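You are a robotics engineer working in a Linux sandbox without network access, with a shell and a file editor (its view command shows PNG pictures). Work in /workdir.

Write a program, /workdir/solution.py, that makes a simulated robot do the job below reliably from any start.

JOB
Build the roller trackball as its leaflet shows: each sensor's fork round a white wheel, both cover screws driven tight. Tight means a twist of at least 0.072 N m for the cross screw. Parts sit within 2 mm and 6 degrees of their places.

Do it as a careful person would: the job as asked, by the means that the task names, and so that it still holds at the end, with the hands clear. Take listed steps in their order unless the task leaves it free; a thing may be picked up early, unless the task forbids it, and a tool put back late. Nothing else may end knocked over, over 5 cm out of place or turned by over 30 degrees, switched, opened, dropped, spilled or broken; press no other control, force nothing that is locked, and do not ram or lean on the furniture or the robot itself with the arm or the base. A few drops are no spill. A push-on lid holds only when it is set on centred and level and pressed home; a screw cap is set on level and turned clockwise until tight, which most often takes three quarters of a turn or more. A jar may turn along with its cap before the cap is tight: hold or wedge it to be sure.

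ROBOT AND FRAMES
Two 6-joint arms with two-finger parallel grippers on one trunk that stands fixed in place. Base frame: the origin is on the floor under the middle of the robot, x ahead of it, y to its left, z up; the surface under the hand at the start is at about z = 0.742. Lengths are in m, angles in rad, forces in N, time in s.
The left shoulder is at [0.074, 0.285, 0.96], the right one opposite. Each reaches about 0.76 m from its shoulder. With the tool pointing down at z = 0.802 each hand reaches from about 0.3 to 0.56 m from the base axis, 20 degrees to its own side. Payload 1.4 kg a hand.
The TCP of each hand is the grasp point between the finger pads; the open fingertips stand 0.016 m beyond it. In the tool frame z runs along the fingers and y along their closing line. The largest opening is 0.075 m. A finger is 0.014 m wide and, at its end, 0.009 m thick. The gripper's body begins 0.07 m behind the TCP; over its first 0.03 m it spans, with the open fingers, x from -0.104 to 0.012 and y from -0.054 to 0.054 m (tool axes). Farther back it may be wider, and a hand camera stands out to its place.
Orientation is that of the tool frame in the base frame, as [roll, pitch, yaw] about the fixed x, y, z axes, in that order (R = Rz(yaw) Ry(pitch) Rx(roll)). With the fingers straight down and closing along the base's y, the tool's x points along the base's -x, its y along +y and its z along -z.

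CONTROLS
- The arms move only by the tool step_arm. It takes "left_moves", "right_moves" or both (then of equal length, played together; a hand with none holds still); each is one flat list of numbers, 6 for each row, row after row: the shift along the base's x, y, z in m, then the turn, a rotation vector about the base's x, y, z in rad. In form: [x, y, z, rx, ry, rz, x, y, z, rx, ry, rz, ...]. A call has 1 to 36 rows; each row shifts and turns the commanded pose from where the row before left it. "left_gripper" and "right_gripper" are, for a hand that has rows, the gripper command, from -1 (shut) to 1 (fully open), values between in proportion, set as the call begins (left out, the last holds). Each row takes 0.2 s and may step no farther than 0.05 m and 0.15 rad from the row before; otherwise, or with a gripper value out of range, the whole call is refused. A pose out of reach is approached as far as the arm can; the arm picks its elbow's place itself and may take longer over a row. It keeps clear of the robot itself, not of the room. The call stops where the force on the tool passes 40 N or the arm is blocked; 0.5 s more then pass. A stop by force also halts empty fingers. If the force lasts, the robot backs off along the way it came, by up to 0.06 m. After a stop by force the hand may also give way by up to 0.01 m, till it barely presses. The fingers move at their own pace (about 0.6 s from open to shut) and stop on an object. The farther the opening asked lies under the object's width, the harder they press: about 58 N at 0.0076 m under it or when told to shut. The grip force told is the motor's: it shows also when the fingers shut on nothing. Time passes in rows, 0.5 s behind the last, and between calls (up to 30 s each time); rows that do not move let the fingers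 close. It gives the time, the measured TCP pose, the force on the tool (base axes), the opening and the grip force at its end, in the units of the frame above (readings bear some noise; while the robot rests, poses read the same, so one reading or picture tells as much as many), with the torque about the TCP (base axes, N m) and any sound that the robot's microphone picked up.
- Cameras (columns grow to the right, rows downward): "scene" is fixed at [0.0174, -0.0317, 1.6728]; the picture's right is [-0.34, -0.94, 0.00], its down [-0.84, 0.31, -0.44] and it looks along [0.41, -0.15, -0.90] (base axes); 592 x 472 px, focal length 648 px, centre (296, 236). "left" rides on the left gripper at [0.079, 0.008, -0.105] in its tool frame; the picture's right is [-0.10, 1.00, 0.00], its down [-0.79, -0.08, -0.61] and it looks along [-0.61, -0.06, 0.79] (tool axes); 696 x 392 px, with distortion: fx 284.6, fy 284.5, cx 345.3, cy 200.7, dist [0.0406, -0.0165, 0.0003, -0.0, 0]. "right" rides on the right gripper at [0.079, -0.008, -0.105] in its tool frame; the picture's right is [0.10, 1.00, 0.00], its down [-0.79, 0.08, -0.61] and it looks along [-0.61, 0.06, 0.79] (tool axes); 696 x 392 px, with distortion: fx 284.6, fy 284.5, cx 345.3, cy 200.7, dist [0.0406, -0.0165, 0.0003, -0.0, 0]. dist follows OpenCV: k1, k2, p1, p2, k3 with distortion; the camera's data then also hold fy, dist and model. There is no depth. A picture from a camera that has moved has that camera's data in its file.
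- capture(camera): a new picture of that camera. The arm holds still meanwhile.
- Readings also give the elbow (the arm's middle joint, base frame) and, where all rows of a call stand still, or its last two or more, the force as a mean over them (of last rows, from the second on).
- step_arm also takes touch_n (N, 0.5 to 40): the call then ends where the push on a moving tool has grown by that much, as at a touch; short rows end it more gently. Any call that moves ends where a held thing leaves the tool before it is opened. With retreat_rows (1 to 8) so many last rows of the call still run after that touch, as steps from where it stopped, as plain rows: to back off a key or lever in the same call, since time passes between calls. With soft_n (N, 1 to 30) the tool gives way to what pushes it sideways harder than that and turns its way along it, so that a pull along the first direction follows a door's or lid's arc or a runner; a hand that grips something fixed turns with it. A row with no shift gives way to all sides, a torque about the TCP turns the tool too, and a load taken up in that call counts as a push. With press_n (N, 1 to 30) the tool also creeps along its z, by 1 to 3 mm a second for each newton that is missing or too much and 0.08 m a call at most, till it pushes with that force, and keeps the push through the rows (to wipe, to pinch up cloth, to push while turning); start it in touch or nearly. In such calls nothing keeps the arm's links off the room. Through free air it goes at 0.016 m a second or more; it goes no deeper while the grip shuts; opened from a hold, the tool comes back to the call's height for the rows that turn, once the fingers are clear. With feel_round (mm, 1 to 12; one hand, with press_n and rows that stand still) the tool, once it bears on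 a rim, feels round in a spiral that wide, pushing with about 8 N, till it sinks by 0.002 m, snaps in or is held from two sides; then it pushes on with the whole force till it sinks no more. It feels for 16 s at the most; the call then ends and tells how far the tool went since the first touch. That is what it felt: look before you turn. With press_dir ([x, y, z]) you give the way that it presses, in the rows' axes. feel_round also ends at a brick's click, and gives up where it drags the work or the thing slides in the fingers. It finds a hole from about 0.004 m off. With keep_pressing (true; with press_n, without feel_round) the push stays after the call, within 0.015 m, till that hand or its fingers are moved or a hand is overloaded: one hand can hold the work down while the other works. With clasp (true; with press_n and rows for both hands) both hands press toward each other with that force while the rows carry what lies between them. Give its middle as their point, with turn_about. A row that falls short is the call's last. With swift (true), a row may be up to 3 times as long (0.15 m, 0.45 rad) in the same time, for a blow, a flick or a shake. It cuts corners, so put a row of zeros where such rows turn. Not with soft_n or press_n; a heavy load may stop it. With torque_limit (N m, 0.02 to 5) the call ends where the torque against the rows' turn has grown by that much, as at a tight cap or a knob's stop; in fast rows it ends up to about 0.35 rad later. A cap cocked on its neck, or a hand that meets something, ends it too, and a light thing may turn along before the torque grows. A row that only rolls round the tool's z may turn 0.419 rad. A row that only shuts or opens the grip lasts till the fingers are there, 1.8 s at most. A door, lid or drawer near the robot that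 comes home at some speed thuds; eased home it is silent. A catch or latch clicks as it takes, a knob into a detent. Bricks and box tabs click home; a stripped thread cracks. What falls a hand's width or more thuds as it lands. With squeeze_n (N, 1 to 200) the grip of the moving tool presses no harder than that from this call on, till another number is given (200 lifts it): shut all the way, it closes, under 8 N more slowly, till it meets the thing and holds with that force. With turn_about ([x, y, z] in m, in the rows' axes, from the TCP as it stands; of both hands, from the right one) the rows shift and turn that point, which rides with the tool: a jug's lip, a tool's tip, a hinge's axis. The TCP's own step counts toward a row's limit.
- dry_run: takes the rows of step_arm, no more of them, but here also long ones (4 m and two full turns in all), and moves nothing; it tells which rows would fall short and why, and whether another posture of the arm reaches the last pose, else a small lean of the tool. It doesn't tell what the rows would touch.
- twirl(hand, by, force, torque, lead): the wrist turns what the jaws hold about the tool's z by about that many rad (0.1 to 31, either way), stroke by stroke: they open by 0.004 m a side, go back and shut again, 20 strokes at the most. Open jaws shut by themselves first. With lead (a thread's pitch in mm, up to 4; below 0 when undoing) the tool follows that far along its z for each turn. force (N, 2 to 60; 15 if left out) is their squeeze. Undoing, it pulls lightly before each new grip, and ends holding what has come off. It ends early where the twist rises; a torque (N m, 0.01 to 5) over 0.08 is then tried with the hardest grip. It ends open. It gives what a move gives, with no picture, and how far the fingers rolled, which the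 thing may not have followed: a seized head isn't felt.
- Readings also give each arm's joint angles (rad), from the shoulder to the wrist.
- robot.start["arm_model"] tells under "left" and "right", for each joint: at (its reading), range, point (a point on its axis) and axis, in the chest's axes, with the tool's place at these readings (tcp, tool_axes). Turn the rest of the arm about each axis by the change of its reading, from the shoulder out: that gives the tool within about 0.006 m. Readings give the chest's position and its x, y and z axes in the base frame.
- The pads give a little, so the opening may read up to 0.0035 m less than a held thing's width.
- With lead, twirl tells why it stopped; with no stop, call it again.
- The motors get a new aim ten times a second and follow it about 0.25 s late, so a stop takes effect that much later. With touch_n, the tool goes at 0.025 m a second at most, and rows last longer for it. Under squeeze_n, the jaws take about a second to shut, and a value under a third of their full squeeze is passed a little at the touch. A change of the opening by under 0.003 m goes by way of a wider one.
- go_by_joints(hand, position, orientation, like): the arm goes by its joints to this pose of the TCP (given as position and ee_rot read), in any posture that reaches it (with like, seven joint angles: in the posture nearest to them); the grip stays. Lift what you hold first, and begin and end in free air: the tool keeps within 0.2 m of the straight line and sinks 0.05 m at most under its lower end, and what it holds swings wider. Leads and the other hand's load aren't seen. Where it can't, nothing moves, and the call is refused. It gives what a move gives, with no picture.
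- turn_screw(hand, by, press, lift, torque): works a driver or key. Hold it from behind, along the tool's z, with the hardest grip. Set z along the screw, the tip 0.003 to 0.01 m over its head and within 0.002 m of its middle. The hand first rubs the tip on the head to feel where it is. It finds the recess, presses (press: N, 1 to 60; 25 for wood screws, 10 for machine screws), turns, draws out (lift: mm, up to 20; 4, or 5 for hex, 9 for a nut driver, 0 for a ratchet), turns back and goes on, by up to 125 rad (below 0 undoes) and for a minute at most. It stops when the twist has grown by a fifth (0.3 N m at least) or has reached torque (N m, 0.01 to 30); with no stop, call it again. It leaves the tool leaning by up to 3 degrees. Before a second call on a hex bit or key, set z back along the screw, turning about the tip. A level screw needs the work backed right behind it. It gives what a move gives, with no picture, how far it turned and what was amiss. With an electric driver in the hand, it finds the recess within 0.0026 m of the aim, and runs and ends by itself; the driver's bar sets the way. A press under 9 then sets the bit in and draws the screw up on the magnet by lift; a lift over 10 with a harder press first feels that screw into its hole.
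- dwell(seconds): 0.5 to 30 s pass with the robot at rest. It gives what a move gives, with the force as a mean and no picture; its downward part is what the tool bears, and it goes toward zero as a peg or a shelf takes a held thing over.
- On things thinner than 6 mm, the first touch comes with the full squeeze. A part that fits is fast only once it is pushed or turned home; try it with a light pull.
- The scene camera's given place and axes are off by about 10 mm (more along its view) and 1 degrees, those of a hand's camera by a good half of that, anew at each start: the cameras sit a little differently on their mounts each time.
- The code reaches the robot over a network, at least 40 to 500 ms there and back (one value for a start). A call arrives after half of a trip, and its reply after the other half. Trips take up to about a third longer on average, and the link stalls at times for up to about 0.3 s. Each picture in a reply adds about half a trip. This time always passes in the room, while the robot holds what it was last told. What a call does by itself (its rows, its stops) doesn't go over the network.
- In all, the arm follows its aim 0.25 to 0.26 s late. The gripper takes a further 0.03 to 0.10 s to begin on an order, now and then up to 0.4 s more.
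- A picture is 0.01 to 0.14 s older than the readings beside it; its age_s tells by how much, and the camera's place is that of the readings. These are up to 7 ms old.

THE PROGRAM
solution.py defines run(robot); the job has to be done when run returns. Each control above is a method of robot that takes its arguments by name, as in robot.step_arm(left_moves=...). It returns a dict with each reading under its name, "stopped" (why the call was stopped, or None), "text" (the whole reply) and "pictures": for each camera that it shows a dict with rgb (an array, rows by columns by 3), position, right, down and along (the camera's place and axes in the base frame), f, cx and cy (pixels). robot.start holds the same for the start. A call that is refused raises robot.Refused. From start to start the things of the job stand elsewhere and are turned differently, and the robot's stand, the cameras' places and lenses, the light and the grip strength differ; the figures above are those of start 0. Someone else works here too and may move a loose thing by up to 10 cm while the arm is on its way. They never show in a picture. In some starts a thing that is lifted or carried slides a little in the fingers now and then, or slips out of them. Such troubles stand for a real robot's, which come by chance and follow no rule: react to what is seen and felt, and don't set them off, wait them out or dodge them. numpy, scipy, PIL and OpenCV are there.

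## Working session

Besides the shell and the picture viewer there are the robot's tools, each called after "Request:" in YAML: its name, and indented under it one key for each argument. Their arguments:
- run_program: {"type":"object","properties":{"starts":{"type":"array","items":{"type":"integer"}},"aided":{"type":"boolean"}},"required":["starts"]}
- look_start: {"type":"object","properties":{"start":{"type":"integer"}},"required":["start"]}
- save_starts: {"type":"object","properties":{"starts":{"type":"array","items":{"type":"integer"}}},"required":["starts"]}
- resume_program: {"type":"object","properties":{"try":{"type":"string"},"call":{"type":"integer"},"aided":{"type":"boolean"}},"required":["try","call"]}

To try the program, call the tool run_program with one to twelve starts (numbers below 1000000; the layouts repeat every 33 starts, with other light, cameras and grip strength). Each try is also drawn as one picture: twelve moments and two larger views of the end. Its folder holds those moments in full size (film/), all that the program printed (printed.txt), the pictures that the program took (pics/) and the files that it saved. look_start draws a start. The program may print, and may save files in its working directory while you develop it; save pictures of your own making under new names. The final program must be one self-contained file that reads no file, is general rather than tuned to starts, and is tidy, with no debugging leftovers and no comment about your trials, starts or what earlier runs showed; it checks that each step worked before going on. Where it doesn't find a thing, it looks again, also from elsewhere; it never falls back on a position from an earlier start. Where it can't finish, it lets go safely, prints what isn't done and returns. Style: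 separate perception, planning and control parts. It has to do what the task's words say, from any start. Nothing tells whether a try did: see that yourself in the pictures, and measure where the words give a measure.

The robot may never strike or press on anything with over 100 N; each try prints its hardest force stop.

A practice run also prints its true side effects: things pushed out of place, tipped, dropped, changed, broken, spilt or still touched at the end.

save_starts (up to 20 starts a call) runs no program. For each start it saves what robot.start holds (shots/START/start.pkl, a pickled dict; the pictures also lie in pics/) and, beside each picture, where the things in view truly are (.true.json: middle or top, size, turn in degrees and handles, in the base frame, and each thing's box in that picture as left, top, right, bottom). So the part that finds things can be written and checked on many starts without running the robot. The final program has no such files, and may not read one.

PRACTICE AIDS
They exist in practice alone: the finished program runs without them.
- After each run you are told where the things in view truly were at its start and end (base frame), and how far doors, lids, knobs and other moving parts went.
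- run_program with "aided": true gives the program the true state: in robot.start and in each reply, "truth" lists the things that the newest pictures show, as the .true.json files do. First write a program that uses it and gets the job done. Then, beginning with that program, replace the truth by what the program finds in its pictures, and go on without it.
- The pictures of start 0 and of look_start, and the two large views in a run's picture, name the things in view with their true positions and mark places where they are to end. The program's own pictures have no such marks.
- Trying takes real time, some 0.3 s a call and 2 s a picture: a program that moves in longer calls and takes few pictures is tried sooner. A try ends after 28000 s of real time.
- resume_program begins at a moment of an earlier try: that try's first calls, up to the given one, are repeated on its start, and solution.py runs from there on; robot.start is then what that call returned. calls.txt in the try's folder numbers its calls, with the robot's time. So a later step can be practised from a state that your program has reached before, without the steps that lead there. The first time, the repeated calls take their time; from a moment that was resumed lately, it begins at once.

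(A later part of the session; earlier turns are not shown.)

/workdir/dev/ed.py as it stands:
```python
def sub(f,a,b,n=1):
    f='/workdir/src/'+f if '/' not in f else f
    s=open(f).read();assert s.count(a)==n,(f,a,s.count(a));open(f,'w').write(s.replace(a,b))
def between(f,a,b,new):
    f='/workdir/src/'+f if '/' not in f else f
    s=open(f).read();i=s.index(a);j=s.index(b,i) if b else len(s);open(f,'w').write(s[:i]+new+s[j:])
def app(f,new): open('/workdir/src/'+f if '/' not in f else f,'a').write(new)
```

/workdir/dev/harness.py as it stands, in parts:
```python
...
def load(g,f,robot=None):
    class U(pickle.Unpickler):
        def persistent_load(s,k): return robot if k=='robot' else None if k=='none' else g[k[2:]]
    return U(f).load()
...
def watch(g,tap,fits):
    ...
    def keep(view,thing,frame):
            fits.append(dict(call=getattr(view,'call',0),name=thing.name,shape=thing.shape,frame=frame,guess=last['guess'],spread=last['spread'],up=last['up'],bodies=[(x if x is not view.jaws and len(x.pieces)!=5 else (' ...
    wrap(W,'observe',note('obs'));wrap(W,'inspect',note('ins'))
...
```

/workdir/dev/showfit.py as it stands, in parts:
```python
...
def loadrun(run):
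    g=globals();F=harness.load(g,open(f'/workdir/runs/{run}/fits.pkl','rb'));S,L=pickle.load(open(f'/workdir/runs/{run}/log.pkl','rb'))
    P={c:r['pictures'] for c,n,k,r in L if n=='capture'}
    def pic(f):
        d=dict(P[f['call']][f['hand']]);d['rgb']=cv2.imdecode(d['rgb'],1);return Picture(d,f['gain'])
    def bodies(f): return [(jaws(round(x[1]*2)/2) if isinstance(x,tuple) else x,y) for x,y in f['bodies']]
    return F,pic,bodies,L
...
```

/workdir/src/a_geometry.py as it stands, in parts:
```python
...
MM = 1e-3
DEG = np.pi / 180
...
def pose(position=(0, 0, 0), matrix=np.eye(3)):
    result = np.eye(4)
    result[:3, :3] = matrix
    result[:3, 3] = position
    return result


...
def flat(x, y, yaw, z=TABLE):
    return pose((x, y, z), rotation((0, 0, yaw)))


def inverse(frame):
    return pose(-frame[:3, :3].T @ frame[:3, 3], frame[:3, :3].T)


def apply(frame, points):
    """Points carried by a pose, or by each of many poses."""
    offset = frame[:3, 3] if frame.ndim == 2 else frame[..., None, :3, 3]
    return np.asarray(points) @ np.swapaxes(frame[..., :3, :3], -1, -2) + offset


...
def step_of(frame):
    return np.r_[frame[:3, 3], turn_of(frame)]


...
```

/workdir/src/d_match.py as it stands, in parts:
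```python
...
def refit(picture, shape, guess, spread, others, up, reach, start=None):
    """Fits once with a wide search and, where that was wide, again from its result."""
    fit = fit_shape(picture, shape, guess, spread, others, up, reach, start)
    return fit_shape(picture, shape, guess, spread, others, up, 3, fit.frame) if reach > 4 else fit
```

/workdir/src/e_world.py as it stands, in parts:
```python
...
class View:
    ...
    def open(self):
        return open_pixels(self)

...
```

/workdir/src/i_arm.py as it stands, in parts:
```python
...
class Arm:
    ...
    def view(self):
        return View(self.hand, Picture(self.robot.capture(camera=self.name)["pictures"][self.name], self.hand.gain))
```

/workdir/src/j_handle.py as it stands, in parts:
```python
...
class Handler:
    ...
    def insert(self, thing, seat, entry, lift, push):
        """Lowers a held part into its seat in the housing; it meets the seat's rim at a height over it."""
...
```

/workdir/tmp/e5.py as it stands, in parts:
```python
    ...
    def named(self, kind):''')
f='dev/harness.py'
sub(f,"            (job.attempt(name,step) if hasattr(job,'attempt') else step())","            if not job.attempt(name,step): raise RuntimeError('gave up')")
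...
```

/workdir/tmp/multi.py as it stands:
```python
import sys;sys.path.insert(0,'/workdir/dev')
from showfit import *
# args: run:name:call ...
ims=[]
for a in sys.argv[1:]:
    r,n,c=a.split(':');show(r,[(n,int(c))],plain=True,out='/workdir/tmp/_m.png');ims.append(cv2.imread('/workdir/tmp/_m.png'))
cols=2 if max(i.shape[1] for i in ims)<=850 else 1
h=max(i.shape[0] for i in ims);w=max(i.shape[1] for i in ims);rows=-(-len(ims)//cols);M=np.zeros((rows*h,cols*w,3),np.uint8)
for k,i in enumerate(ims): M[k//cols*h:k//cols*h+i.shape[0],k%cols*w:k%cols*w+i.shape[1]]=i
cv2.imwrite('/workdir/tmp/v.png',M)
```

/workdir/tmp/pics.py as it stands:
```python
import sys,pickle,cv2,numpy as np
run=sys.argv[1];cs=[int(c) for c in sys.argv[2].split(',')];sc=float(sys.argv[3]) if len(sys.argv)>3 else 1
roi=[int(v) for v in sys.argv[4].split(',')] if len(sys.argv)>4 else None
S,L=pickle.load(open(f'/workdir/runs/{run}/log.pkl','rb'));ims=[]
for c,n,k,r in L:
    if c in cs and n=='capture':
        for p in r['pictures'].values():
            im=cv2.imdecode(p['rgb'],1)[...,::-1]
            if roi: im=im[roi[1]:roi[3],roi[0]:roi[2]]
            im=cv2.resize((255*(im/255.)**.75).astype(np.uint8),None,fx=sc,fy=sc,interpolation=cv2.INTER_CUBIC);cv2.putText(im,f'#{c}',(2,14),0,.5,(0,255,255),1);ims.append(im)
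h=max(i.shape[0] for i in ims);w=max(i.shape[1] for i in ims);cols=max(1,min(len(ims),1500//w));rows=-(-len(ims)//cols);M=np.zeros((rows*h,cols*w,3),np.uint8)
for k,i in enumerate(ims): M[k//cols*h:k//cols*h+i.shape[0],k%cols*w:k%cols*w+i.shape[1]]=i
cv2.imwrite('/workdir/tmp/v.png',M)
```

View /workdir/tmp/v.png

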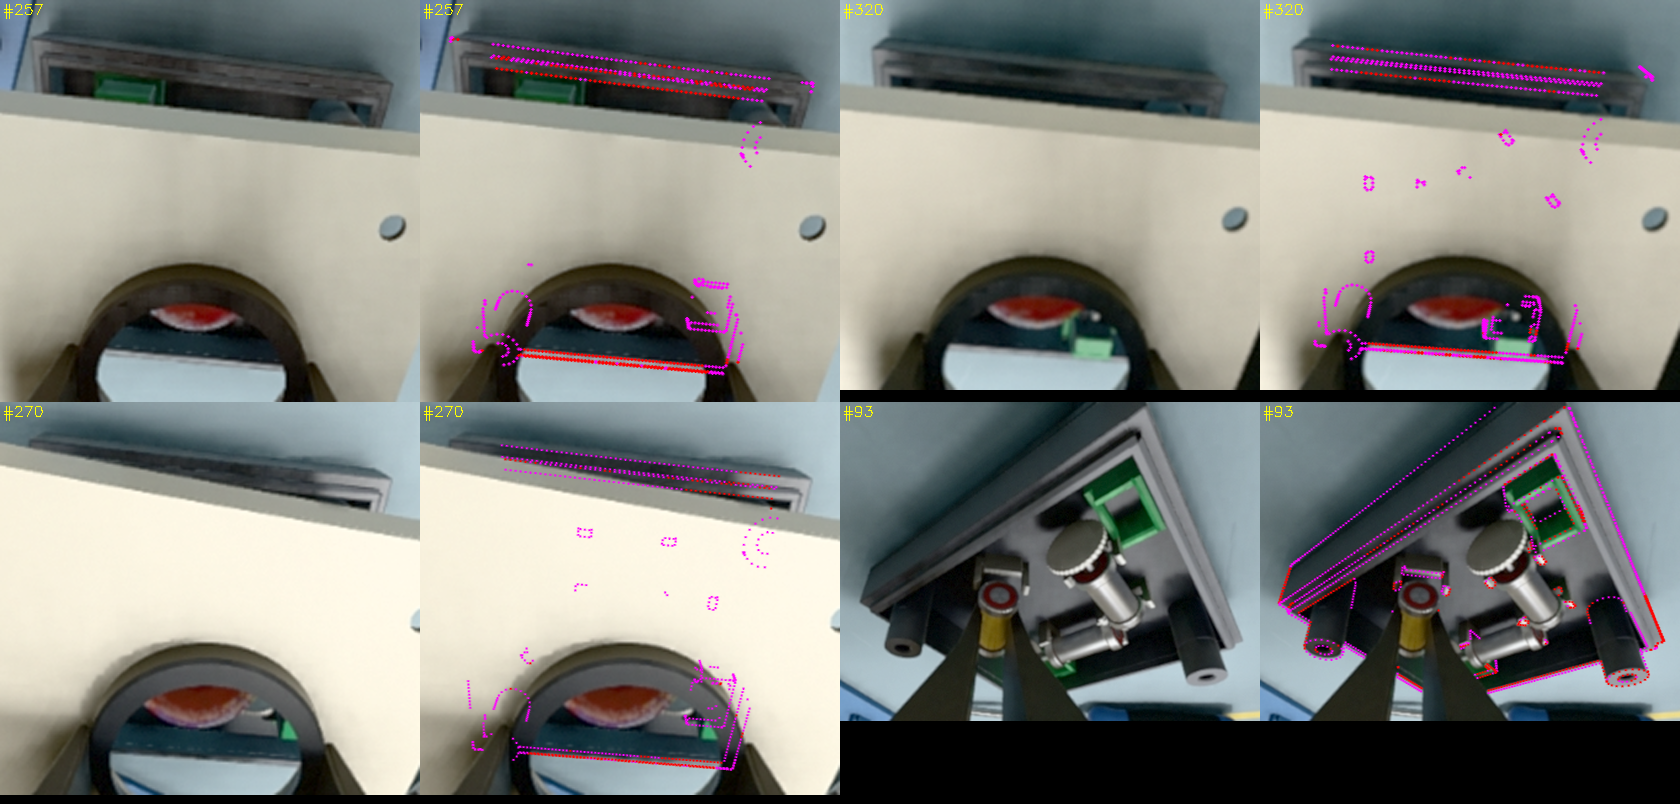

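```bash
cd /workdir; python - <<'E'
import sys;sys.path.insert(0,'dev')
from ed import *
sub('dev/harness.py',"x is not view.jaws and len(x.pieces)!=5","x.materials[0]!='finger'")
E
grep -v "^  File\|^    \|^$" runs/036_start3/trace.txt | awk '/take encoder roller 2/{f=1} f' | grep -v "obs rest\|obs driver\|obs cover\|move1 " | cut -c1-130 | head -48; cat runs/036_start3/printed.txt
```

```text
  take encoder roller 2 right tool z [0.34, 0.01, -0.94] x [-0.94, -0.03, -0.34]
  #67 l move21 err [1.5 -2.1 0.3 -0.3 -0.2 -0.4] at [251.5 417.9 980.3]
  #68 r move23 err [4.8 1.5 0.2 0.6 -0.5 -0.3] at [420.8  72.8 805.4]
  #69 ins encoder roller 2 ok 0.66 n202 [-0.3 0.5 0.3 0.0 0.1 -0.1]
  #70 r move9 err [0.7 -0.1 1.1 0.1 -0.1 -0.1] at [416.1  70.9 771.7]
  #71 ins encoder roller 2 ok 0.59 n151 [-0.3 -0.0 0.4 -0.0 -0.5 0.1]
  #79 jaws 0 -> 10.5 54.0N
  #80 r move9 err [0.4 0.1 1.1 0.2 -0.2 -0.0] at [415.5  70.4 807.5]
  #81 held encoder roller 2 0.65 n117 | 0.67 n126 -> [0.2 0.0 0.0 0.0 0.1 0.1]
  #82 r move32 err [1.2 -0.6 -0.7 -0.1 -0.5 -0.1] at [293.5  -6.7 800.8]
  #83 obs housing ok 0.61 n826 [-0.7 -1.1 -0.0 -0.0 -0.1 -0.1]
  #83 held encoder roller 2 0.52 n76 | 0.69 n103 -> [1.2 -0.1 -0.1 -0.0 4.6 -0.2]
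  #84 r move6 err [0.7 -1.6 -1.7 -0.3 0.1 -0.0] at [294.3  -6.  776.6]
  #85 obs housing ok 0.48 n559 [-0.3 -0.6 0.2 0.1 -0.1 -0.0]
  #85 held encoder roller 2 0.73 n121 | 0.79 n128
  #89 r move10 push err [0.7 0.8 4.8 0.3 -0.2 -0.1] at [293.4  -5.1 776. ]
  #90 r move2 err [0.4 0.1 1.9 0.2 -0.1 0.0] at [293.8  -5.  781.7]
  #91 obs housing ok 0.57 n668 [-0.2 -0.2 -0.2 -0.1 0.0 0.0]
  #91 held encoder roller 2 0.67 n103 | 0.79 n119
  #92 r move2 err [-1.5 -0.6 0.5 -0.1 -0.0 -0.0] at [291.6  -4.3 778.9]
  #93 obs housing ok 0.55 n666 [0.1 -0.2 -0.1 -0.0 -0.0 -0.0]
  #93 held encoder roller 2 0.71 n114 | 0.77 n121
  #102 r move10 push err [0.6 1.4 5.6 0.3 -0.3 0.0] at [292.6  -3.7 776.8]
  #103 r move2 err [0.5 0.7 0.7 0.3 -0.1 0.0] at [293.1  -3.  780.6]
  #104 obs housing ok 0.54 n661 [-0.0 -0.3 -0.1 -0.0 0.0 -0.0]
  #104 held encoder roller 2 0.71 n114 | 0.80 n126
  #105 r move2 err [-0.2 -1.0 -0.3 -0.2 0.2 -0.1] at [293.3  -5.8 778.1]
  #106 obs housing ok 0.53 n618 [-0.1 0.0 0.0 0.0 0.0 0.0]
  #106 held encoder roller 2 0.72 n115 | 0.77 n120
  #109 r move10 push err [0.2 1.4 5.3 0.3 -0.2 0.2] at [292.8  -5.  776.5]
  #110 r move2 err [-0.2 -0.4 -0.8 -0.0 0.0 -0.1] at [292.6  -5.3 779.1]
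  #111 obs housing ok 0.54 n647 [0.1 -0.1 0.0 -0.0 -0.0 -0.0]
  #111 held encoder roller 2 0.73 n118 | 0.81 n126
  #112 r move2 err [-0.5 -1.1 -0.1 -0.1 0.3 0.1] at [293.4  -4.2 778.2]
  #113 obs housing ok 0.52 n616 [-0.3 -0.3 -0.1 -0.0 0.0 0.0]
  #113 held encoder roller 2 0.71 n115 | 0.80 n124
  #116 r move10 push err [1.4 -0.1 5.3 0.2 -0.1 -0.1] at [293.7  -4.7 776.4]
  #117 r move2 err [-1.2 -0.4 1.7 -0.0 0.1 0.1] at [292.5  -5.1 781.6]
  #118 obs housing ok 0.53 n639 [0.1 0.1 0.0 -0.0 -0.0 -0.0]
  #118 held encoder roller 2 0.66 n101 | 0.74 n112
  #119 r move2 err [1.5 1.8 2.1 0.2 -0.3 0.1] at [293.6  -2.3 780.5]
  #120 obs housing ok 0.55 n656 [-0.1 -0.0 -0.1 -0.0 0.0 0.0]
  #120 held encoder roller 2 0.68 n111 | 0.74 n121
  #125 r move10 push err [1.4 0.8 5.4 0.3 -0.3 -0.1] at [292.   -4.3 776.6]
  #126 r move2 err [0.3 0.2 -1.5 0.1 -0.1 -0.1] at [292.3  -4.1 778.4]
  #127 obs housing ok 0.52 n622 [0.1 -0.0 0.0 -0.0 -0.0 -0.0]
  #127 held encoder roller 2 0.68 n109 | 0.73 n115
  #128 r move2 err [-0.2 -0.0 -0.0 0.0 -0.0 -0.0] at [294.2  -4.7 778.4]
#140 fit the encoder rollers: the encoder roller 2 does not go into its seat
#192 fit the encoder rollers: the encoder roller 2 does not go into its seat
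#243 fit the encoder rollers: the encoder roller 2 does not go into its seat
#336 fit the sensors: the sensor 1 does not sit in the hand as expected
reached the end: 488 calls, 131 pictures, t 998, real 1170
```

```bash
cd /workdir; cat > tmp/tru.py <<'E'
import sys,pickle
# run name-part calls
S,L=pickle.load(open(f'/workdir/runs/{sys.argv[1]}/log.pkl','rb'));cs=[int(c) for c in sys.argv[3].split(',')]
for c,n,k,r in L:
    if c in cs:
        print(c,[{a:b for a,b in t.items() if a not in('name','box','boxes','pictures')} for t in r.get('truth',[]) if sys.argv[2] in t['name']])
E
python tmp/tru.py 036_start3 roller 85 | cut -c1-900; OMP_NUM_THREADS=1 python tmp/multi.py 036_start3:encoder:81 036_start3:encoder:83 036_start3:encoder:85 036_start3:encoder:106; grep -v "^  File\|^    \|^$" runs/036_start3/trace.txt | awk '/#243 /{f=1} f' | grep "held\|push\|release\|take\|!!\| ins " | cut -c1-130 | head -40
```

```text
85 [{'centre': [0.28, -0.037, 0.76], 'size': [0.021, 0.021, 0.044], 'yaw': 135.0, 'tilt': 90, 'foot_top_z': [0.749, 0.771]}, {'centre': [0.282, 0.007, 0.764], 'size': [0.021, 0.021, 0.044], 'yaw': 54.0, 'tilt': 89, 'foot_top_z': [0.752, 0.776]}, {'centre': [0.416, 0.026, 0.76], 'size': [0.015, 0.015, 0.032], 'yaw': -88.0, 'tilt': 90, 'foot_top_z': [0.752, 0.768]}, {'centre': [0.428, 0.036, 0.751], 'size': [0.224, 0.104, 0.019], 'yaw': -88.0, 'tilt': 0, 'foot_top_z': [0.742, 0.761]}]
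!! #243 fit the encoder rollers: the encoder roller 2 does not go into its seat
  #246 held encoder roller 2 0.77 n131 | 0.77 n130
  #248 held encoder roller 2 0.60 n100 | 0.73 n116
  #252 r move10 push err [0.9 0.6 5.0 0.2 -0.2 -0.0] at [293.2  -4.8 776.1]
  #254 held encoder roller 2 0.60 n98 | 0.77 n120
  #256 held encoder roller 2 0.64 n103 | 0.78 n123
  #258 r move10 push err [1.1 0.8 4.9 0.2 -0.2 -0.1] at [292.1  -4.  776.1]
  #260 held encoder roller 2 0.58 n91 | 0.75 n117
  #262 held encoder roller 2 0.63 n102 | 0.77 n119
  #263 r move10 push err [0.5 1.2 5.4 0.3 -0.1 0.1] at [292.3  -5.  776.5]
  #265 held encoder roller 2 0.64 n102 | 0.78 n122
  #267 held encoder roller 2 0.61 n101 | 0.73 n117
  #271 r move10 push err [1.0 0.4 5.3 0.2 -0.2 -0.2] at [293.2  -4.3 776.4]
  #273 held encoder roller 2 0.62 n96 | 0.77 n115
  #275 held encoder roller 2 0.59 n98 | 0.77 n122
  #277 r move10 push err [0.9 0.8 5.0 0.3 -0.2 0.0] at [291.3  -4.3 776.1]
  #279 held encoder roller 2 0.61 n95 | 0.79 n120
  #281 held encoder roller 2 0.62 n102 | 0.75 n120
  #282 r move10 push err [-0.6 0.5 1.9 0.2 -0.4 0.1] at [292.2  -5.7 773.1]
  #283 r move3 push err [0.4 -0.0 2.5 0.0 -0.0 0.1] at [292.6  -5.7 773.2]
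  release encoder roller 2 at [-24.5 1.1 19.4 -0.6 0.8 -89.8]
  #286 ins encoder roller 2 ok 0.78 n164 [-0.1 -0.1 0.2 0.1 -0.1 -0.3]
  take idler roller left tool z [0.34, 0.01, -0.94] x [-0.94, -0.03, -0.34]
  #289 ins idler roller ok 0.74 n184 [-0.1 0.5 0.1 -0.1 0.4 -0.1]
  #291 ins idler roller ok 0.64 n154 [-0.2 -0.1 0.1 0.1 -0.4 -0.3]
  #299 held idler roller 0.66 n117 | 0.68 n120 -> [-0.2 -0.0 -0.2 -0.0 0.0 -0.0]
  #301 held idler roller 0.67 n104 | 0.73 n117
  #303 held idler roller 0.73 n113 | 0.75 n114
  #305 l move10 push err [0.1 0.4 1.0 -0.0 0.1 -0.1] at [248.4 -13.4 772.2]
  #306 l move2 push err [-0.3 -0.2 1.5 -0.0 0.0 -0.0] at [248.1 -13.6 772.2]
  release idler roller at [17.0 -16.9 18.3 -0.3 -0.2 45.6]
  #309 ins idler roller ok 0.75 n153 [0.0 0.1 0.5 -0.1 0.6 0.6]
  take sensor 1 right tool z [0.13, -0.11, -0.98] x [-0.75, 0.63, -0.17]
  #318 held sensor 1 0.64 n94 | 0.80 n72 -> [-0.5 0.2 0.1 0.2 -0.3 -0.0]
  #321 held sensor 1 0.70 n99 | 0.72 n109
  #323 held sensor 1 0.40 n57 | 0.29 n31
  #326 r move10 push err [0.6 0.7 3.9 0.2 -0.2 0.1] at [285.2 -69.5 790.6]
  #328 held sensor 1 0.41 n55 | 0.30 n35
  #330 held sensor 1 0.40 n54 | 0.33 n27
  #334 r move10 push err [-0.1 -0.4 2.9 0.1 -0.1 0.1] at [283.7 -69.8 789.5]
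```

View /workdir/tmp/v.png

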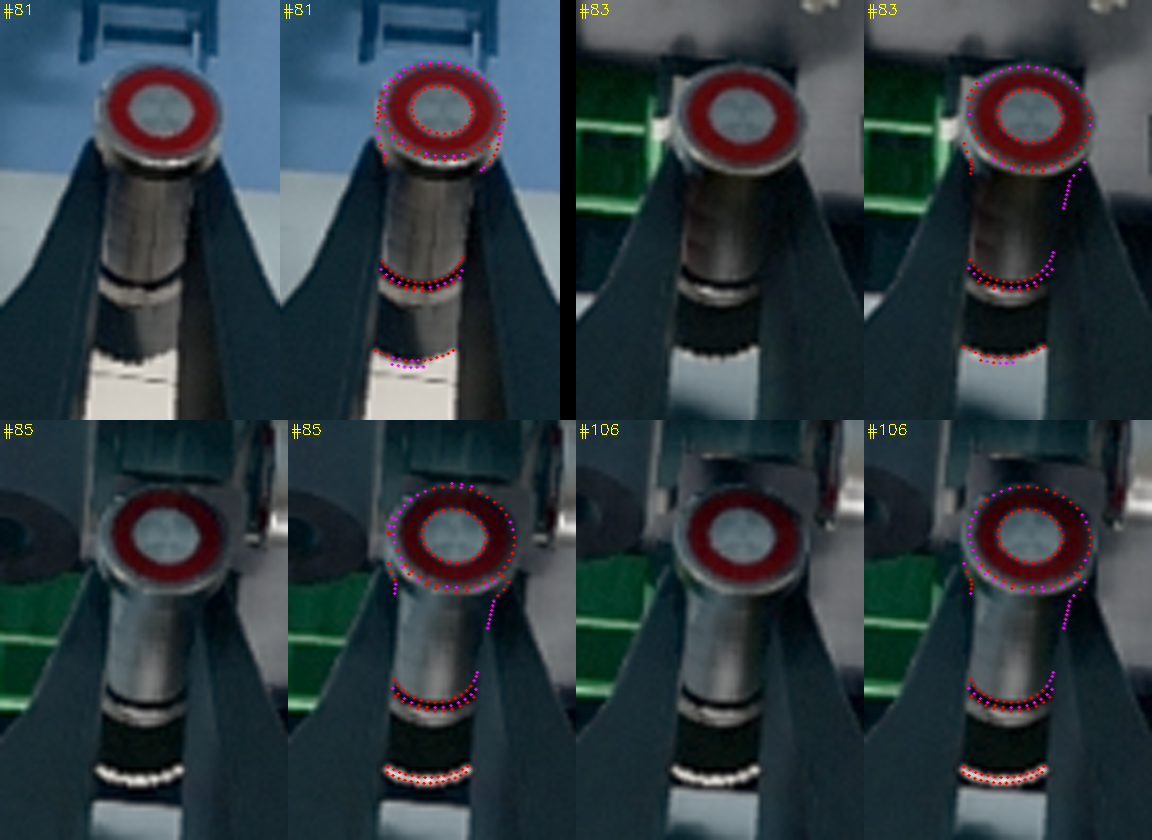

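```bash
cd /workdir; cat > tmp/t40.py <<'E'
import sys;sys.path.insert(0,'/workdir/dev')
from showfit import *
F,pic,bodies,L=loadrun('036_start3')
def T(r,n): return [t for t in r.get('truth',[]) if n in t['name']]
for c,n,k,r in L:
    if c in (79,80,81,82,83,85,89,102,109,116,125,252,258,263,271,277,282,283,286):
        h=[t for t in T(r,'housing')][0];e=[t for t in T(r,'roller') if t['size'][2]>.04 and t['size'][2]<.05][1]
        H=flat(h['centre'][0],h['centre'][1],h['yaw']*DEG)
        tool=pose(r['right_position'],Rotation.from_euler('xyz',r['right_ee_rot']).as_matrix())
        print(c,h['centre'],h['yaw'],apply(inverse(H),e['centre'])/MM,e['yaw']-h['yaw'],e['tilt'],e['foot_top_z'],'in tool',(apply(inverse(tool),e['centre'])/MM).round(1),round(r['right_width']/MM,1))
E
OMP_NUM_THREADS=1 python tmp/t40.py; python tmp/pics.py 036_start3 81,83,85,106,246,281 4 320,130,420,260
```

```text
79 [0.267, -0.015, 0.762] -135.0 [-173.24   43.13   18.  ] 48.0 90 [0.749, 0.771] in tool [-3.5 -2.7 17.7] 10.5
80 [0.267, -0.015, 0.762] -135.0 [-173.24   43.13   53.  ] 48.0 90 [0.784, 0.807] in tool [-3.3 -2.2 18.6] 10.5Traceback (most recent call last):
  File "/workdir/tmp/t40.py", line 9, in <module>
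    tool=pose(r['right_position'],Rotation.from_euler('xyz',r['right_ee_rot']).as_matrix())
              ~^^^^^^^^^^^^^^^^^^
KeyError: 'right_position'
```

View /workdir/tmp/v.png

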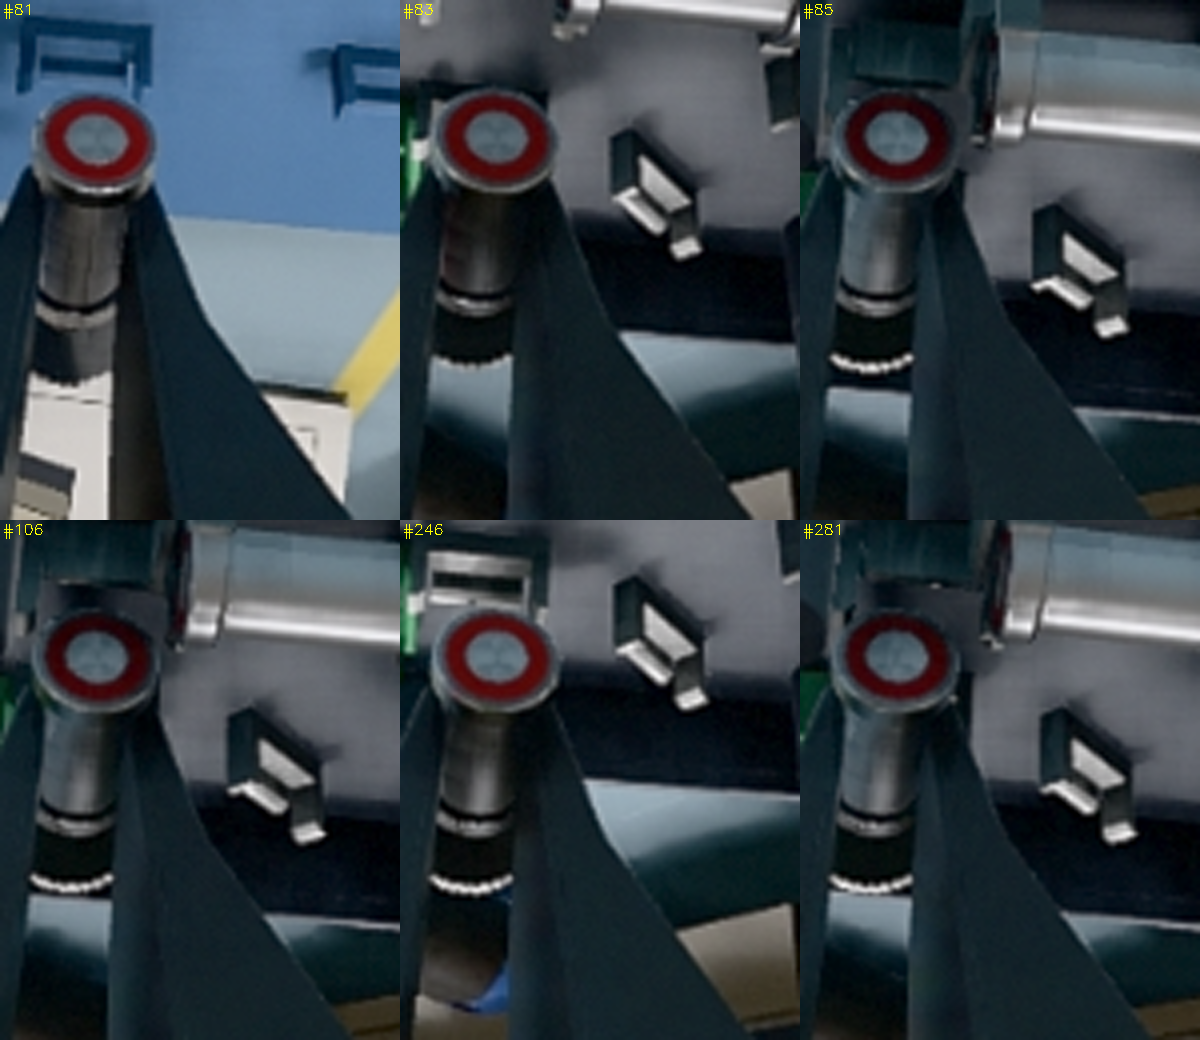

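```bash
cd /workdir; sed -i 's/if c in (79,80,81,82,83,85,89,102,109,116,125,252,258,263,271,277,282,283,286):/if n=="step_arm" and c in (79,80,82,84,89,102,109,116,125,252,258,263,271,277,282,283,284):/' tmp/t40.py; cat >> tmp/t40.py <<'E'
for f in F:
    if f['name']=='encoder roller 2' and f['call'] in (81,83,85,106,246,254,281):
        p=pic(f);sp=np.array([3e-3,.3e-3,3e-3,.02,.09,.02])
        fit=refit(p,f['shape'],f['guess'],sp,bodies(f),f['up'],6)
        C=np.linalg.inv(fit.information+np.diag(sp**-2.))
        print(f['call'],(step_of(inverse(f['guess'])@fit.frame)/[MM,MM,MM,DEG,DEG,DEG]).round(1),round(fit.share,2),(np.sqrt(np.diag(C))/[MM,MM,MM,DEG,DEG,DEG]).round(2), (step_of(inverse(F[[g['call']==81 and g['name']==f['name'] for g in F].index(True)]['frame'])@fit.frame)/[MM,MM,MM,DEG,DEG,DEG]).round(1))
E
OMP_NUM_THREADS=1 python tmp/t40.py
```

```text
79 [0.267, -0.015, 0.762] -135.0 [-173.24   43.13   18.  ] 48.0 90 [0.749, 0.771] in tool [-3.5 -2.7 17.7] 10.5
80 [0.267, -0.015, 0.762] -135.0 [-173.24   43.13   53.  ] 48.0 90 [0.784, 0.807] in tool [-3.3 -2.2 18.6] 10.5
82 [0.267, -0.015, 0.762] -135.0 [-24.04  -1.41  43.  ] 132.0 95 [0.772, 0.798] in tool [-1.2 -0.6 18.6] 10.5
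84 [0.267, -0.015, 0.762] -135.0 [-26.16  -4.95  22.  ] 189.0 89 [0.752, 0.776] in tool [ 0.6 -0.8 17.8] 10.5
89 [0.267, -0.015, 0.762] -135.0 [-24.75  -7.78  22.  ] 202.0 88 [0.752, 0.776] in tool [ 0.2 -0.  17.2] 10.5
102 [0.267, -0.015, 0.762] -135.0 [-25.46  -8.49  22.  ] 187.0 89 [0.752, 0.775] in tool [ 0.5  0.  17.4] 10.5
109 [0.267, -0.015, 0.762] -135.0 [-24.75  -7.78  22.  ] 195.0 89 [0.752, 0.776] in tool [ 0.2 -0.3 17.2] 10.5
116 [0.267, -0.015, 0.762] -135.0 [-25.46  -8.49  22.  ] 196.0 89 [0.752, 0.776] in tool [-0.7 -0.2 17.6] 10.5
125 [0.267, -0.015, 0.762] -135.0 [-24.75  -9.19  22.  ] 190.0 89 [0.752, 0.775] in tool [-0.1 -0.3 17.6] 10.5
252 [0.267, -0.015, 0.762] -135.0 [-25.46  -8.49  22.  ] 204.0 88 [0.752, 0.776] in tool [-1.5 -0.1 17.7] 10.5
258 [0.267, -0.015, 0.762] -135.0 [-24.75  -9.19  22.  ] 196.0 89 [0.752, 0.776] in tool [-0.5  0.2 17.3] 10.5
263 [0.267, -0.015, 0.762] -135.0 [-24.75  -7.78  22.  ] 197.0 89 [0.752, 0.776] in tool [ 0.3 -0.6 17.2] 10.5
271 [0.267, -0.015, 0.762] -135.0 [-25.46  -8.49  22.  ] 203.0 88 [0.752, 0.776] in tool [-0.4 -0.1 17.5] 10.5
277 [0.267, -0.015, 0.762] -135.0 [-24.75  -9.19  22.  ] 200.0 88 [0.752, 0.776] in tool [-0.4 -0.6 17.3] 10.5
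282 [0.267, -0.015, 0.762] -135.0 [-24.04  -5.66  18.  ] 193.0 89 [0.748, 0.772] in tool [ 1.2 -0.1 17.3] 10.5
283 [0.267, -0.015, 0.762] -135.0 [-24.04  -5.66  18.  ] 192.0 89 [0.748, 0.772] in tool [ 1.   0.2 17.5] 10.5
284 [0.267, -0.015, 0.762] -135.0 [-24.04  -5.66  18.  ] 180.0 90 [0.748, 0.772] in tool [ 1.4  0.8 17.4] 18.5
81 [-1.4 -0.   0.7  0.   0.9 -0.3] 0.66 [0.77 0.1  0.52 1.12 0.45 0.34] [-1.2 -0.1  0.8  0.   0.7 -0.2]
83 [-1.1 -0.1 -0.6 -0.   4.4  0.2] 0.7 [1.01 0.1  0.59 1.12 0.41 0.33] [-1.1 -0.1 -0.6 -0.   4.4  0.2]
85 [ 0.9  0.1 -0.5  0.  -0.5  0. ] 0.8 [0.83 0.1  0.49 1.11 0.35 0.3 ] [-0.4 -0.  -1.   0.   4.1  0.2]
106 [ 1.3  0.1 -0.8  0.  -0.8  0.1] 0.78 [0.86 0.1  0.52 1.11 0.37 0.3 ] [-0.  -0.  -1.3 -0.   3.8  0.3]
246 [-0.5 -0.   0.3 -0.  -0.3  0. ] 0.77 [0.77 0.09 0.46 1.11 0.35 0.32] [-1.8 -0.2 -0.1 -0.1  4.3  0.2]
254 [ 3.   0.2 -1.8  0.  -1.8 -0.2] 0.78 [0.86 0.1  0.54 1.11 0.38 0.3 ] [ 1.5  0.1 -2.5 -0.   2.7 -0. ]
281 [ 2.3  0.1 -1.4  0.1 -1.6 -0.1] 0.74 [0.88 0.1  0.55 1.11 0.39 0.31] [ 0.9  0.  -2.   0.   2.9  0.1]
```

```bash
cd /workdir; grep -h "held.*->" runs/036_start*/trace.txt | cut -c1-120 | awk '{print}' | head -80 | column -c 230; grep -h "release" runs/036_start*/trace.txt | sort | cut -c1-80 | column -c 230
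```

```text
bash: column: command not found
bash: column: command not found
```

```bash
cd /workdir; grep -v "^  File\|^    \|^$" runs/036_start3/trace.txt | awk '/#334 /{f=1} f' | grep "held\|push\|release\|take\|!!\| ins " | cut -c1-130 | head -12;  python tmp/pics.py 036_start3 318,321,323,328,336,338 4 300,110,420,250
```

```text
  #334 r move10 push err [-0.1 -0.4 2.9 0.1 -0.1 0.1] at [283.7 -69.8 789.5]
  #336 held sensor 1 0.27 n38 | 0.30 n27
!! #336 fit the sensors: the sensor 1 does not sit in the hand as expected
  #339 held sensor 1 0.74 n106 | 0.73 n111
  #341 held sensor 1 0.40 n52 | 0.25 n22
  #343 r move10 push err [-0.1 -0.6 -2.5 -0.0 0.1 -0.2] at [284.1 -70.3 784.1]
  #344 r move4 push err [-0.5 0.3 0.0 0.1 -0.0 0.1] at [283.6 -70.  779.7]
  release sensor 1 at [27.7 40.4 5.1 0.0 -0.2 0.0]
  #347 ins sensor 1 ok 0.61 n44 [-0.5 0.1 0.2 -0.0 0.1 0.6]
  take sensor 2 right tool z [0.0, -0.0, -1.0] x [-0.99, 0.16, -0.0]
  #357 held sensor 2 1.11 n166 | 1.12 n172 -> [0.1 -0.1 0.2 -0.1 -0.4 -0.0]
  #359 held sensor 2 1.01 n151 | 1.10 n167
```

View /workdir/tmp/v.png

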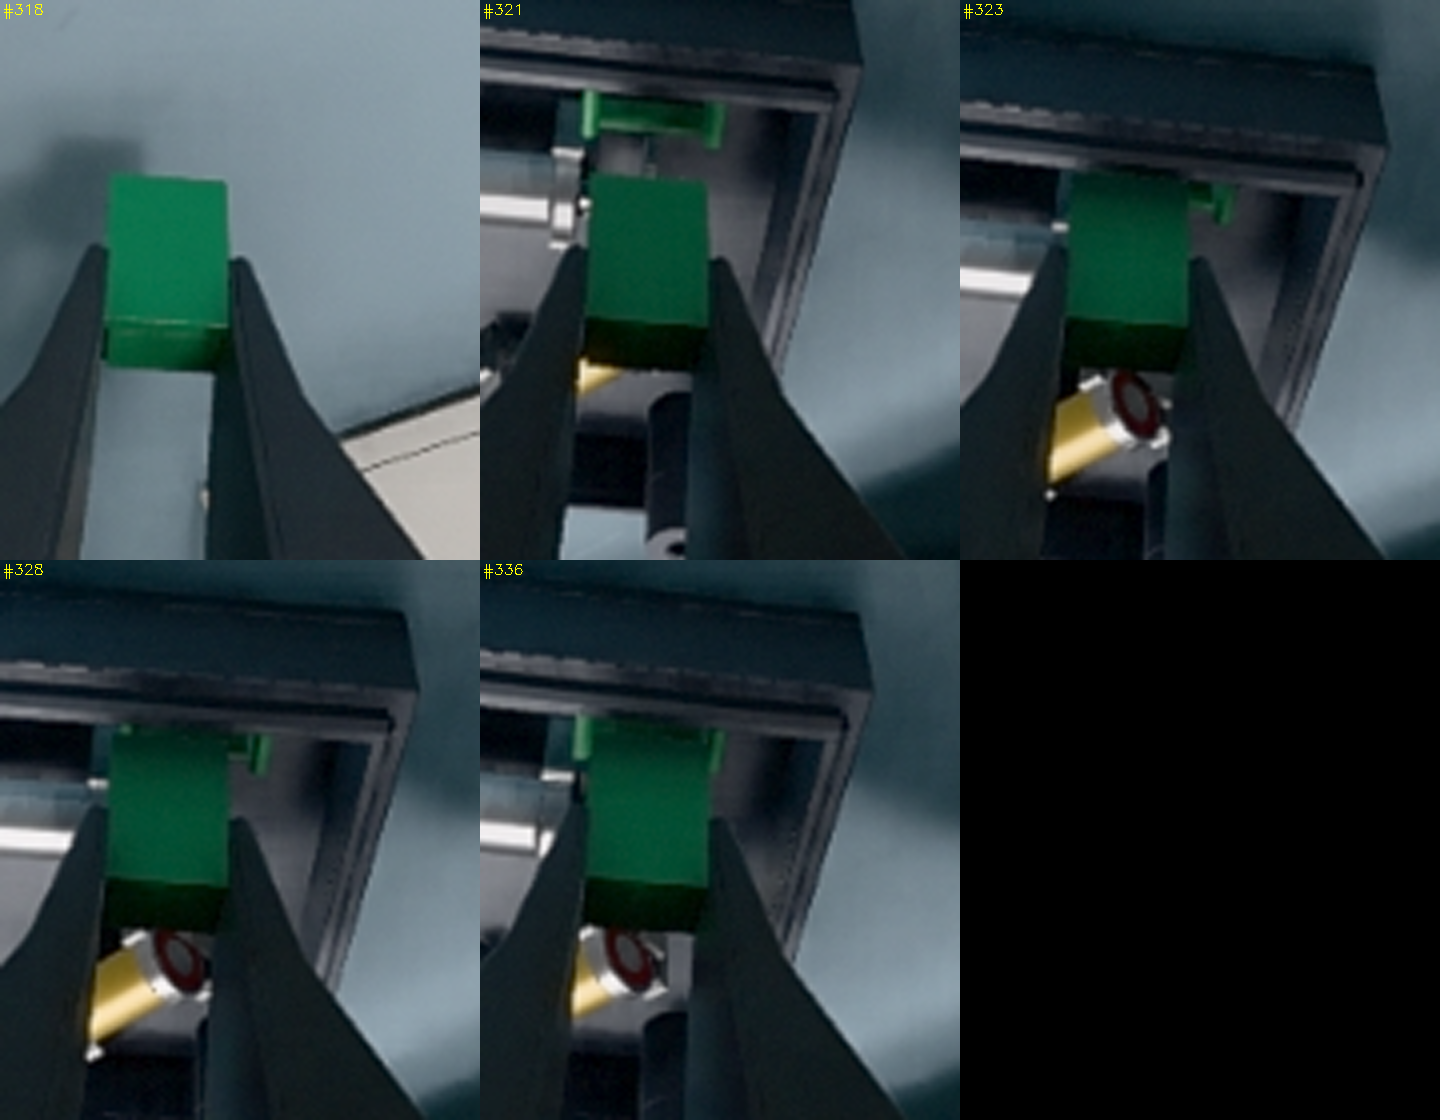

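```bash
cd /workdir; for s in 0 2 3 5 9 10; do echo "S$s: $(grep -h "held.*->" runs/036_start$s/trace.txt | sed 's/ roller//; s/held //; s/ n[0-9]*//g; s/  */ /g' | tr '\n' ';')"; done; grep -h "release" runs/036_start*/trace.txt | sed 's/  release //; s/ roller//; s/ at//' | sort | tr '\n' ';'; echo; for s in 0 2 3 5 9 10; do echo "S$s: $(grep "move1[0-9] push\|release" runs/036_start$s/trace.txt | awk '/release/{printf "%s ", $2} /push/{printf "."}')"; done
```

```text
S0:  #69 housing 0.67 | 0.67 -> [0.2 -0.0 0.2 0.1 -0.1 0.3]; #84 encoder 2 0.73 | 0.66 -> [0.2 0.0 0.3 0.1 0.4 0.1]; #86 encoder 2 0.80 | 0.78 -> [1.6 -0.0 1.6 -0.0 1.0 -0.0]; #136 encoder 1 0.62 | 0.59 -> [-0.3 0.0 -0.3 0.0 -0.2 0.0]; #140 encoder 1 0.56 | 0.84 -> [-1.5 -0.1 3.5 -0.1 2.4 -0.4]; #162 idler 0.61 | 0.63 -> [-0.2 0.0 -0.5 0.0 -0.1 0.1]; #184 sensor 2 0.96 | 0.99 -> [-0.2 -0.1 -0.1 0.3 -0.5 -0.1]; #203 sensor 1 0.90 | 0.94 -> [0.1 -0.1 0.1 0.5 0.2 0.0]; #205 sensor 1 0.43 | 0.58 -> [-0.5 0.2 2.8 -0.3 -2.7 -0.1]; #235 ball 0.81 | 0.83 -> [1.5 -0.0 1.0 0.0 -0.1 -0.0]; #255 cover 0.59 | 0.58 -> [-0.1 0.0 0.0 -0.2 0.0 -0.1];
S2:  #34 housing 0.67 | 0.67 -> [0.1 0.0 0.1 -0.0 -0.0 0.0]; #50 encoder 2 0.58 | 0.63 -> [0.4 0.0 -0.1 -0.0 -0.6 -0.1]; #74 encoder 1 0.67 | 0.66 -> [-0.0 -0.0 0.1 0.0 -0.1 0.1]; #124 idler 0.60 | 0.64 -> [-0.4 0.1 -0.0 0.0 -0.1 0.1]; #147 sensor 2 0.93 | 0.97 -> [0.2 0.2 -0.1 -0.6 -0.6 0.1]; #268 sensor 1 1.00 | 1.00 -> [0.1 -0.0 0.1 0.1 -0.1 -0.2]; #295 ball 0.59 | 0.62 -> [0.2 0.1 -0.3 0.0 0.0 -0.0]; #297 ball 0.74 | 1.15 -> [2.1 -0.1 -2.6 -0.1 -1.3 -0.0]; #318 cover 0.58 | 0.58 -> [-0.0 0.0 -0.0 -0.1 0.2 -0.1];
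S3:  #37 housing 0.27 | 0.67 -> [-0.4 0.1 0.5 0.3 -4.3 1.9]; #55 encoder 1 0.67 | 0.68 -> [-0.2 -0.0 0.2 0.0 0.5 0.1]; #81 encoder 2 0.65 | 0.67 -> [0.2 0.0 0.0 0.0 0.1 0.1]; #83 encoder 2 0.52 | 0.69 -> [1.2 -0.1 -0.1 -0.0 4.6 -0.2]; #299 idler 0.66 | 0.68 -> [-0.2 -0.0 -0.2 -0.0 0.0 -0.0]; #318 sensor 1 0.64 | 0.80 -> [-0.5 0.2 0.1 0.2 -0.3 -0.0]; #357 sensor 2 1.11 | 1.12 -> [0.1 -0.1 0.2 -0.1 -0.4 -0.0]; #373 sensor 2 1.15 | 1.18 -> [0.4 0.1 0.4 -0.1 0.4 0.1]; #393 ball 1.07 | 1.14 -> [0.7 0.0 -0.9 0.0 -0.1 -0.0]; #395 ball 1.11 | 1.15 -> [1.0 -0.0 1.2 0.0 -0.1 -0.0]; #413 cover 0.63 | 0.63 -> [-0.2 0.0 -0.1 -0.0 0.0 -0.1]; #442 screw 2 1.17 -> [0.4 -0.0 0.3 -4.3 -3.0 -0.0]; #475 screw 1 0.95 -> [0.4 -0.0 0.3 -0.7 -2.2 0.0];
S5:  #38 encoder 1 0.61 | 0.68 -> [-0.5 0.1 -0.2 0.1 -0.3 0.2]; #67 encoder 2 0.61 | 0.62 -> [-0.1 0.0 -0.0 -0.0 -0.1 -0.0]; #89 idler 0.53 | 0.61 -> [-0.3 0.1 -1.0 -0.0 -0.5 -0.0];
S9:  #35 housing 0.67 | 0.69 -> [-0.1 -0.0 0.8 0.3 0.1 0.2]; #52 encoder 2 0.65 | 0.67 -> [-0.1 0.0 -0.2 0.0 0.1 0.1]; #82 encoder 1 0.71 | 0.71 -> [0.1 0.0 -0.1 0.0 -0.1 0.0]; #102 idler 0.65 | 0.63 -> [-0.1 0.0 -0.2 -0.0 -0.2 -0.1]; #122 sensor 1 0.95 | 0.97 -> [-0.3 -0.0 -0.3 0.0 -0.4 -0.2]; #151 sensor 2 0.89 | 0.95 -> [0.0 -0.0 0.4 0.0 -0.3 -0.1]; #176 ball 1.34 | 1.43 -> [0.9 -0.1 -1.2 -0.0 -0.0 0.0]; #200 cover 0.55 | 0.55 -> [-0.3 -0.0 -0.0 -0.0 0.0 -0.0]; #202 cover 0.29 | 0.60 -> [-0.0 -0.0 1.3 -0.3 -0.7 2.1]; #229 screw 2 1.20 -> [0.3 -0.0 0.4 -0.6 -2.8 0.0]; #249 screw 1 1.23 -> [1.1 0.0 0.8 -1.4 -3.8 -0.0];
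S10:  #36 housing 0.69 | 0.69 -> [0.2 -0.1 0.6 0.3 -0.3 -1.2]; #55 encoder 1 0.57 | 0.64 -> [-0.6 0.0 -0.1 0.0 -0.1 0.1]; #80 encoder 2 0.60 | 0.62 -> [-0.5 0.0 -0.3 -0.0 0.1 -0.0]; #137 idler 0.59 | 0.60 -> [-0.2 0.0 -0.3 -0.0 -0.1 -0.1]; #157 sensor 1 0.97 | 0.93 -> [-0.1 -0.0 -0.1 0.3 -0.3 -0.1]; #229 sensor 2 0.73 | 0.91 -> [-0.4 -0.1 -0.0 0.2 -0.1 -0.1]; #251 ball 0.70 | 0.89 -> [0.6 0.2 -0.5 0.1 -0.0 -0.0]; #268 cover 0.58 | 0.58 -> [-0.2 -0.0 0.0 -0.2 0.0 -0.0];
ball [-0.2 -0.8 36.8 -0.6 -0.5 -105.2];ball [0.1 1.1 39.0 0.8 -0.3 -0.2];ball [0.2 -0.1 36.7 -0.1 -0.2 -150.5];ball [0.6 -0.6 37.9 0.3 0.1 135.4];ball [0.6 -1.0 36.7 0.2 -0.7 44.8];cover [0.2 0.6 20.4 -0.0 -0.3 179.8];cover [1.6 2.7 20.7 0.7 0.4 -180.0];encoder 1 [-1.1 23.7 18.9 -0.2 -0.0 -0.4];encoder 1 [-23.3 0.9 18.5 -0.4 0.1 -90.0];encoder 1 [-23.7 0.8 18.7 0.2 0.3 -89.8];encoder 1 [-24.0 0.0 18.0 -0.3 -0.1 -89.9];encoder 1 [0.4 24.2 18.7 0.2 -0.4 0.3];encoder 1 [1.2 24.4 17.3 0.2 0.5 0.3];encoder 2 [-0.1 23.9 18.3 -12.0 0.0 -0.3];encoder 2 [-1.4 23.7 18.9 0.4 -0.0 -0.0];encoder 2 [-24.2 1.2 18.4 -0.0 0.2 -89.8];encoder 2 [-24.5 1.1 19.4 -0.6 0.8 -89.8];encoder 2 [-25.0 0.5 19.0 -0.0 -0.1 -90.1];encoder 2 [0.6 23.9 17.7 0.1 -0.1 -0.2];idler [16.4 -15.4 17.9 -0.2 -0.1 45.3];idler [16.4 -17.2 18.0 -0.1 -0.0 45.7];idler [17.0 -16.9 18.3 -0.3 -0.2 45.6];idler [17.2 -17.5 17.8 -0.3 -0.6 -134.9];idler [17.4 -17.1 17.9 -0.3 0.5 -134.2];screw 1 [40.7 -41.2 52.9 -0.3 -0.5 -167.1];screw 1 [41.6 -41.6 54.4 -0.4 -0.7 -0.9];screw 2 [-41.3 40.7 52.5 -0.8 0.3 60.4];screw 2 [-41.4 41.1 52.9 0.2 -0.4 150.6];sensor 1 [-40.5 -26.7 4.9 0.2 0.4 90.2];sensor 1 [-42.0 -27.3 5.8 0.7 0.0 88.1];sensor 1 [26.5 40.5 5.1 -0.4 -0.8 1.0];sensor 1 [26.8 41.5 5.1 0.1 -0.1 -0.0];sensor 1 [27.7 40.4 5.1 0.0 -0.2 0.0];sensor 2 [-40.7 -26.2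 5.8 0.0 0.3 91.7];sensor 2 [-42.0 -26.8 5.5 -0.0 0.2 89.7];sensor 2 [-42.5 -27.3 5.7 0.1 0.3 90.3];sensor 2 [26.8 42.5 8.6 0.8 0.1 0.7];sensor 2 [26.9 40.4 5.1 -0.8 0.3 0.4];
S0: .....encoder .encoder .idler .sensor ...sensor ball 
S2: .encoder ...encoder .idler ............sensor .sensor ball 
S3: .encoder ...........................encoder .idler ...sensor .sensor ball .cover .screw .screw 
S5: ..encoder .encoder 
S9: .encoder .encoder .idler .sensor .sensor ball .cover .screw .screw 
S10: .encoder .....encoder .idler ....sensor .sensor ball 
```

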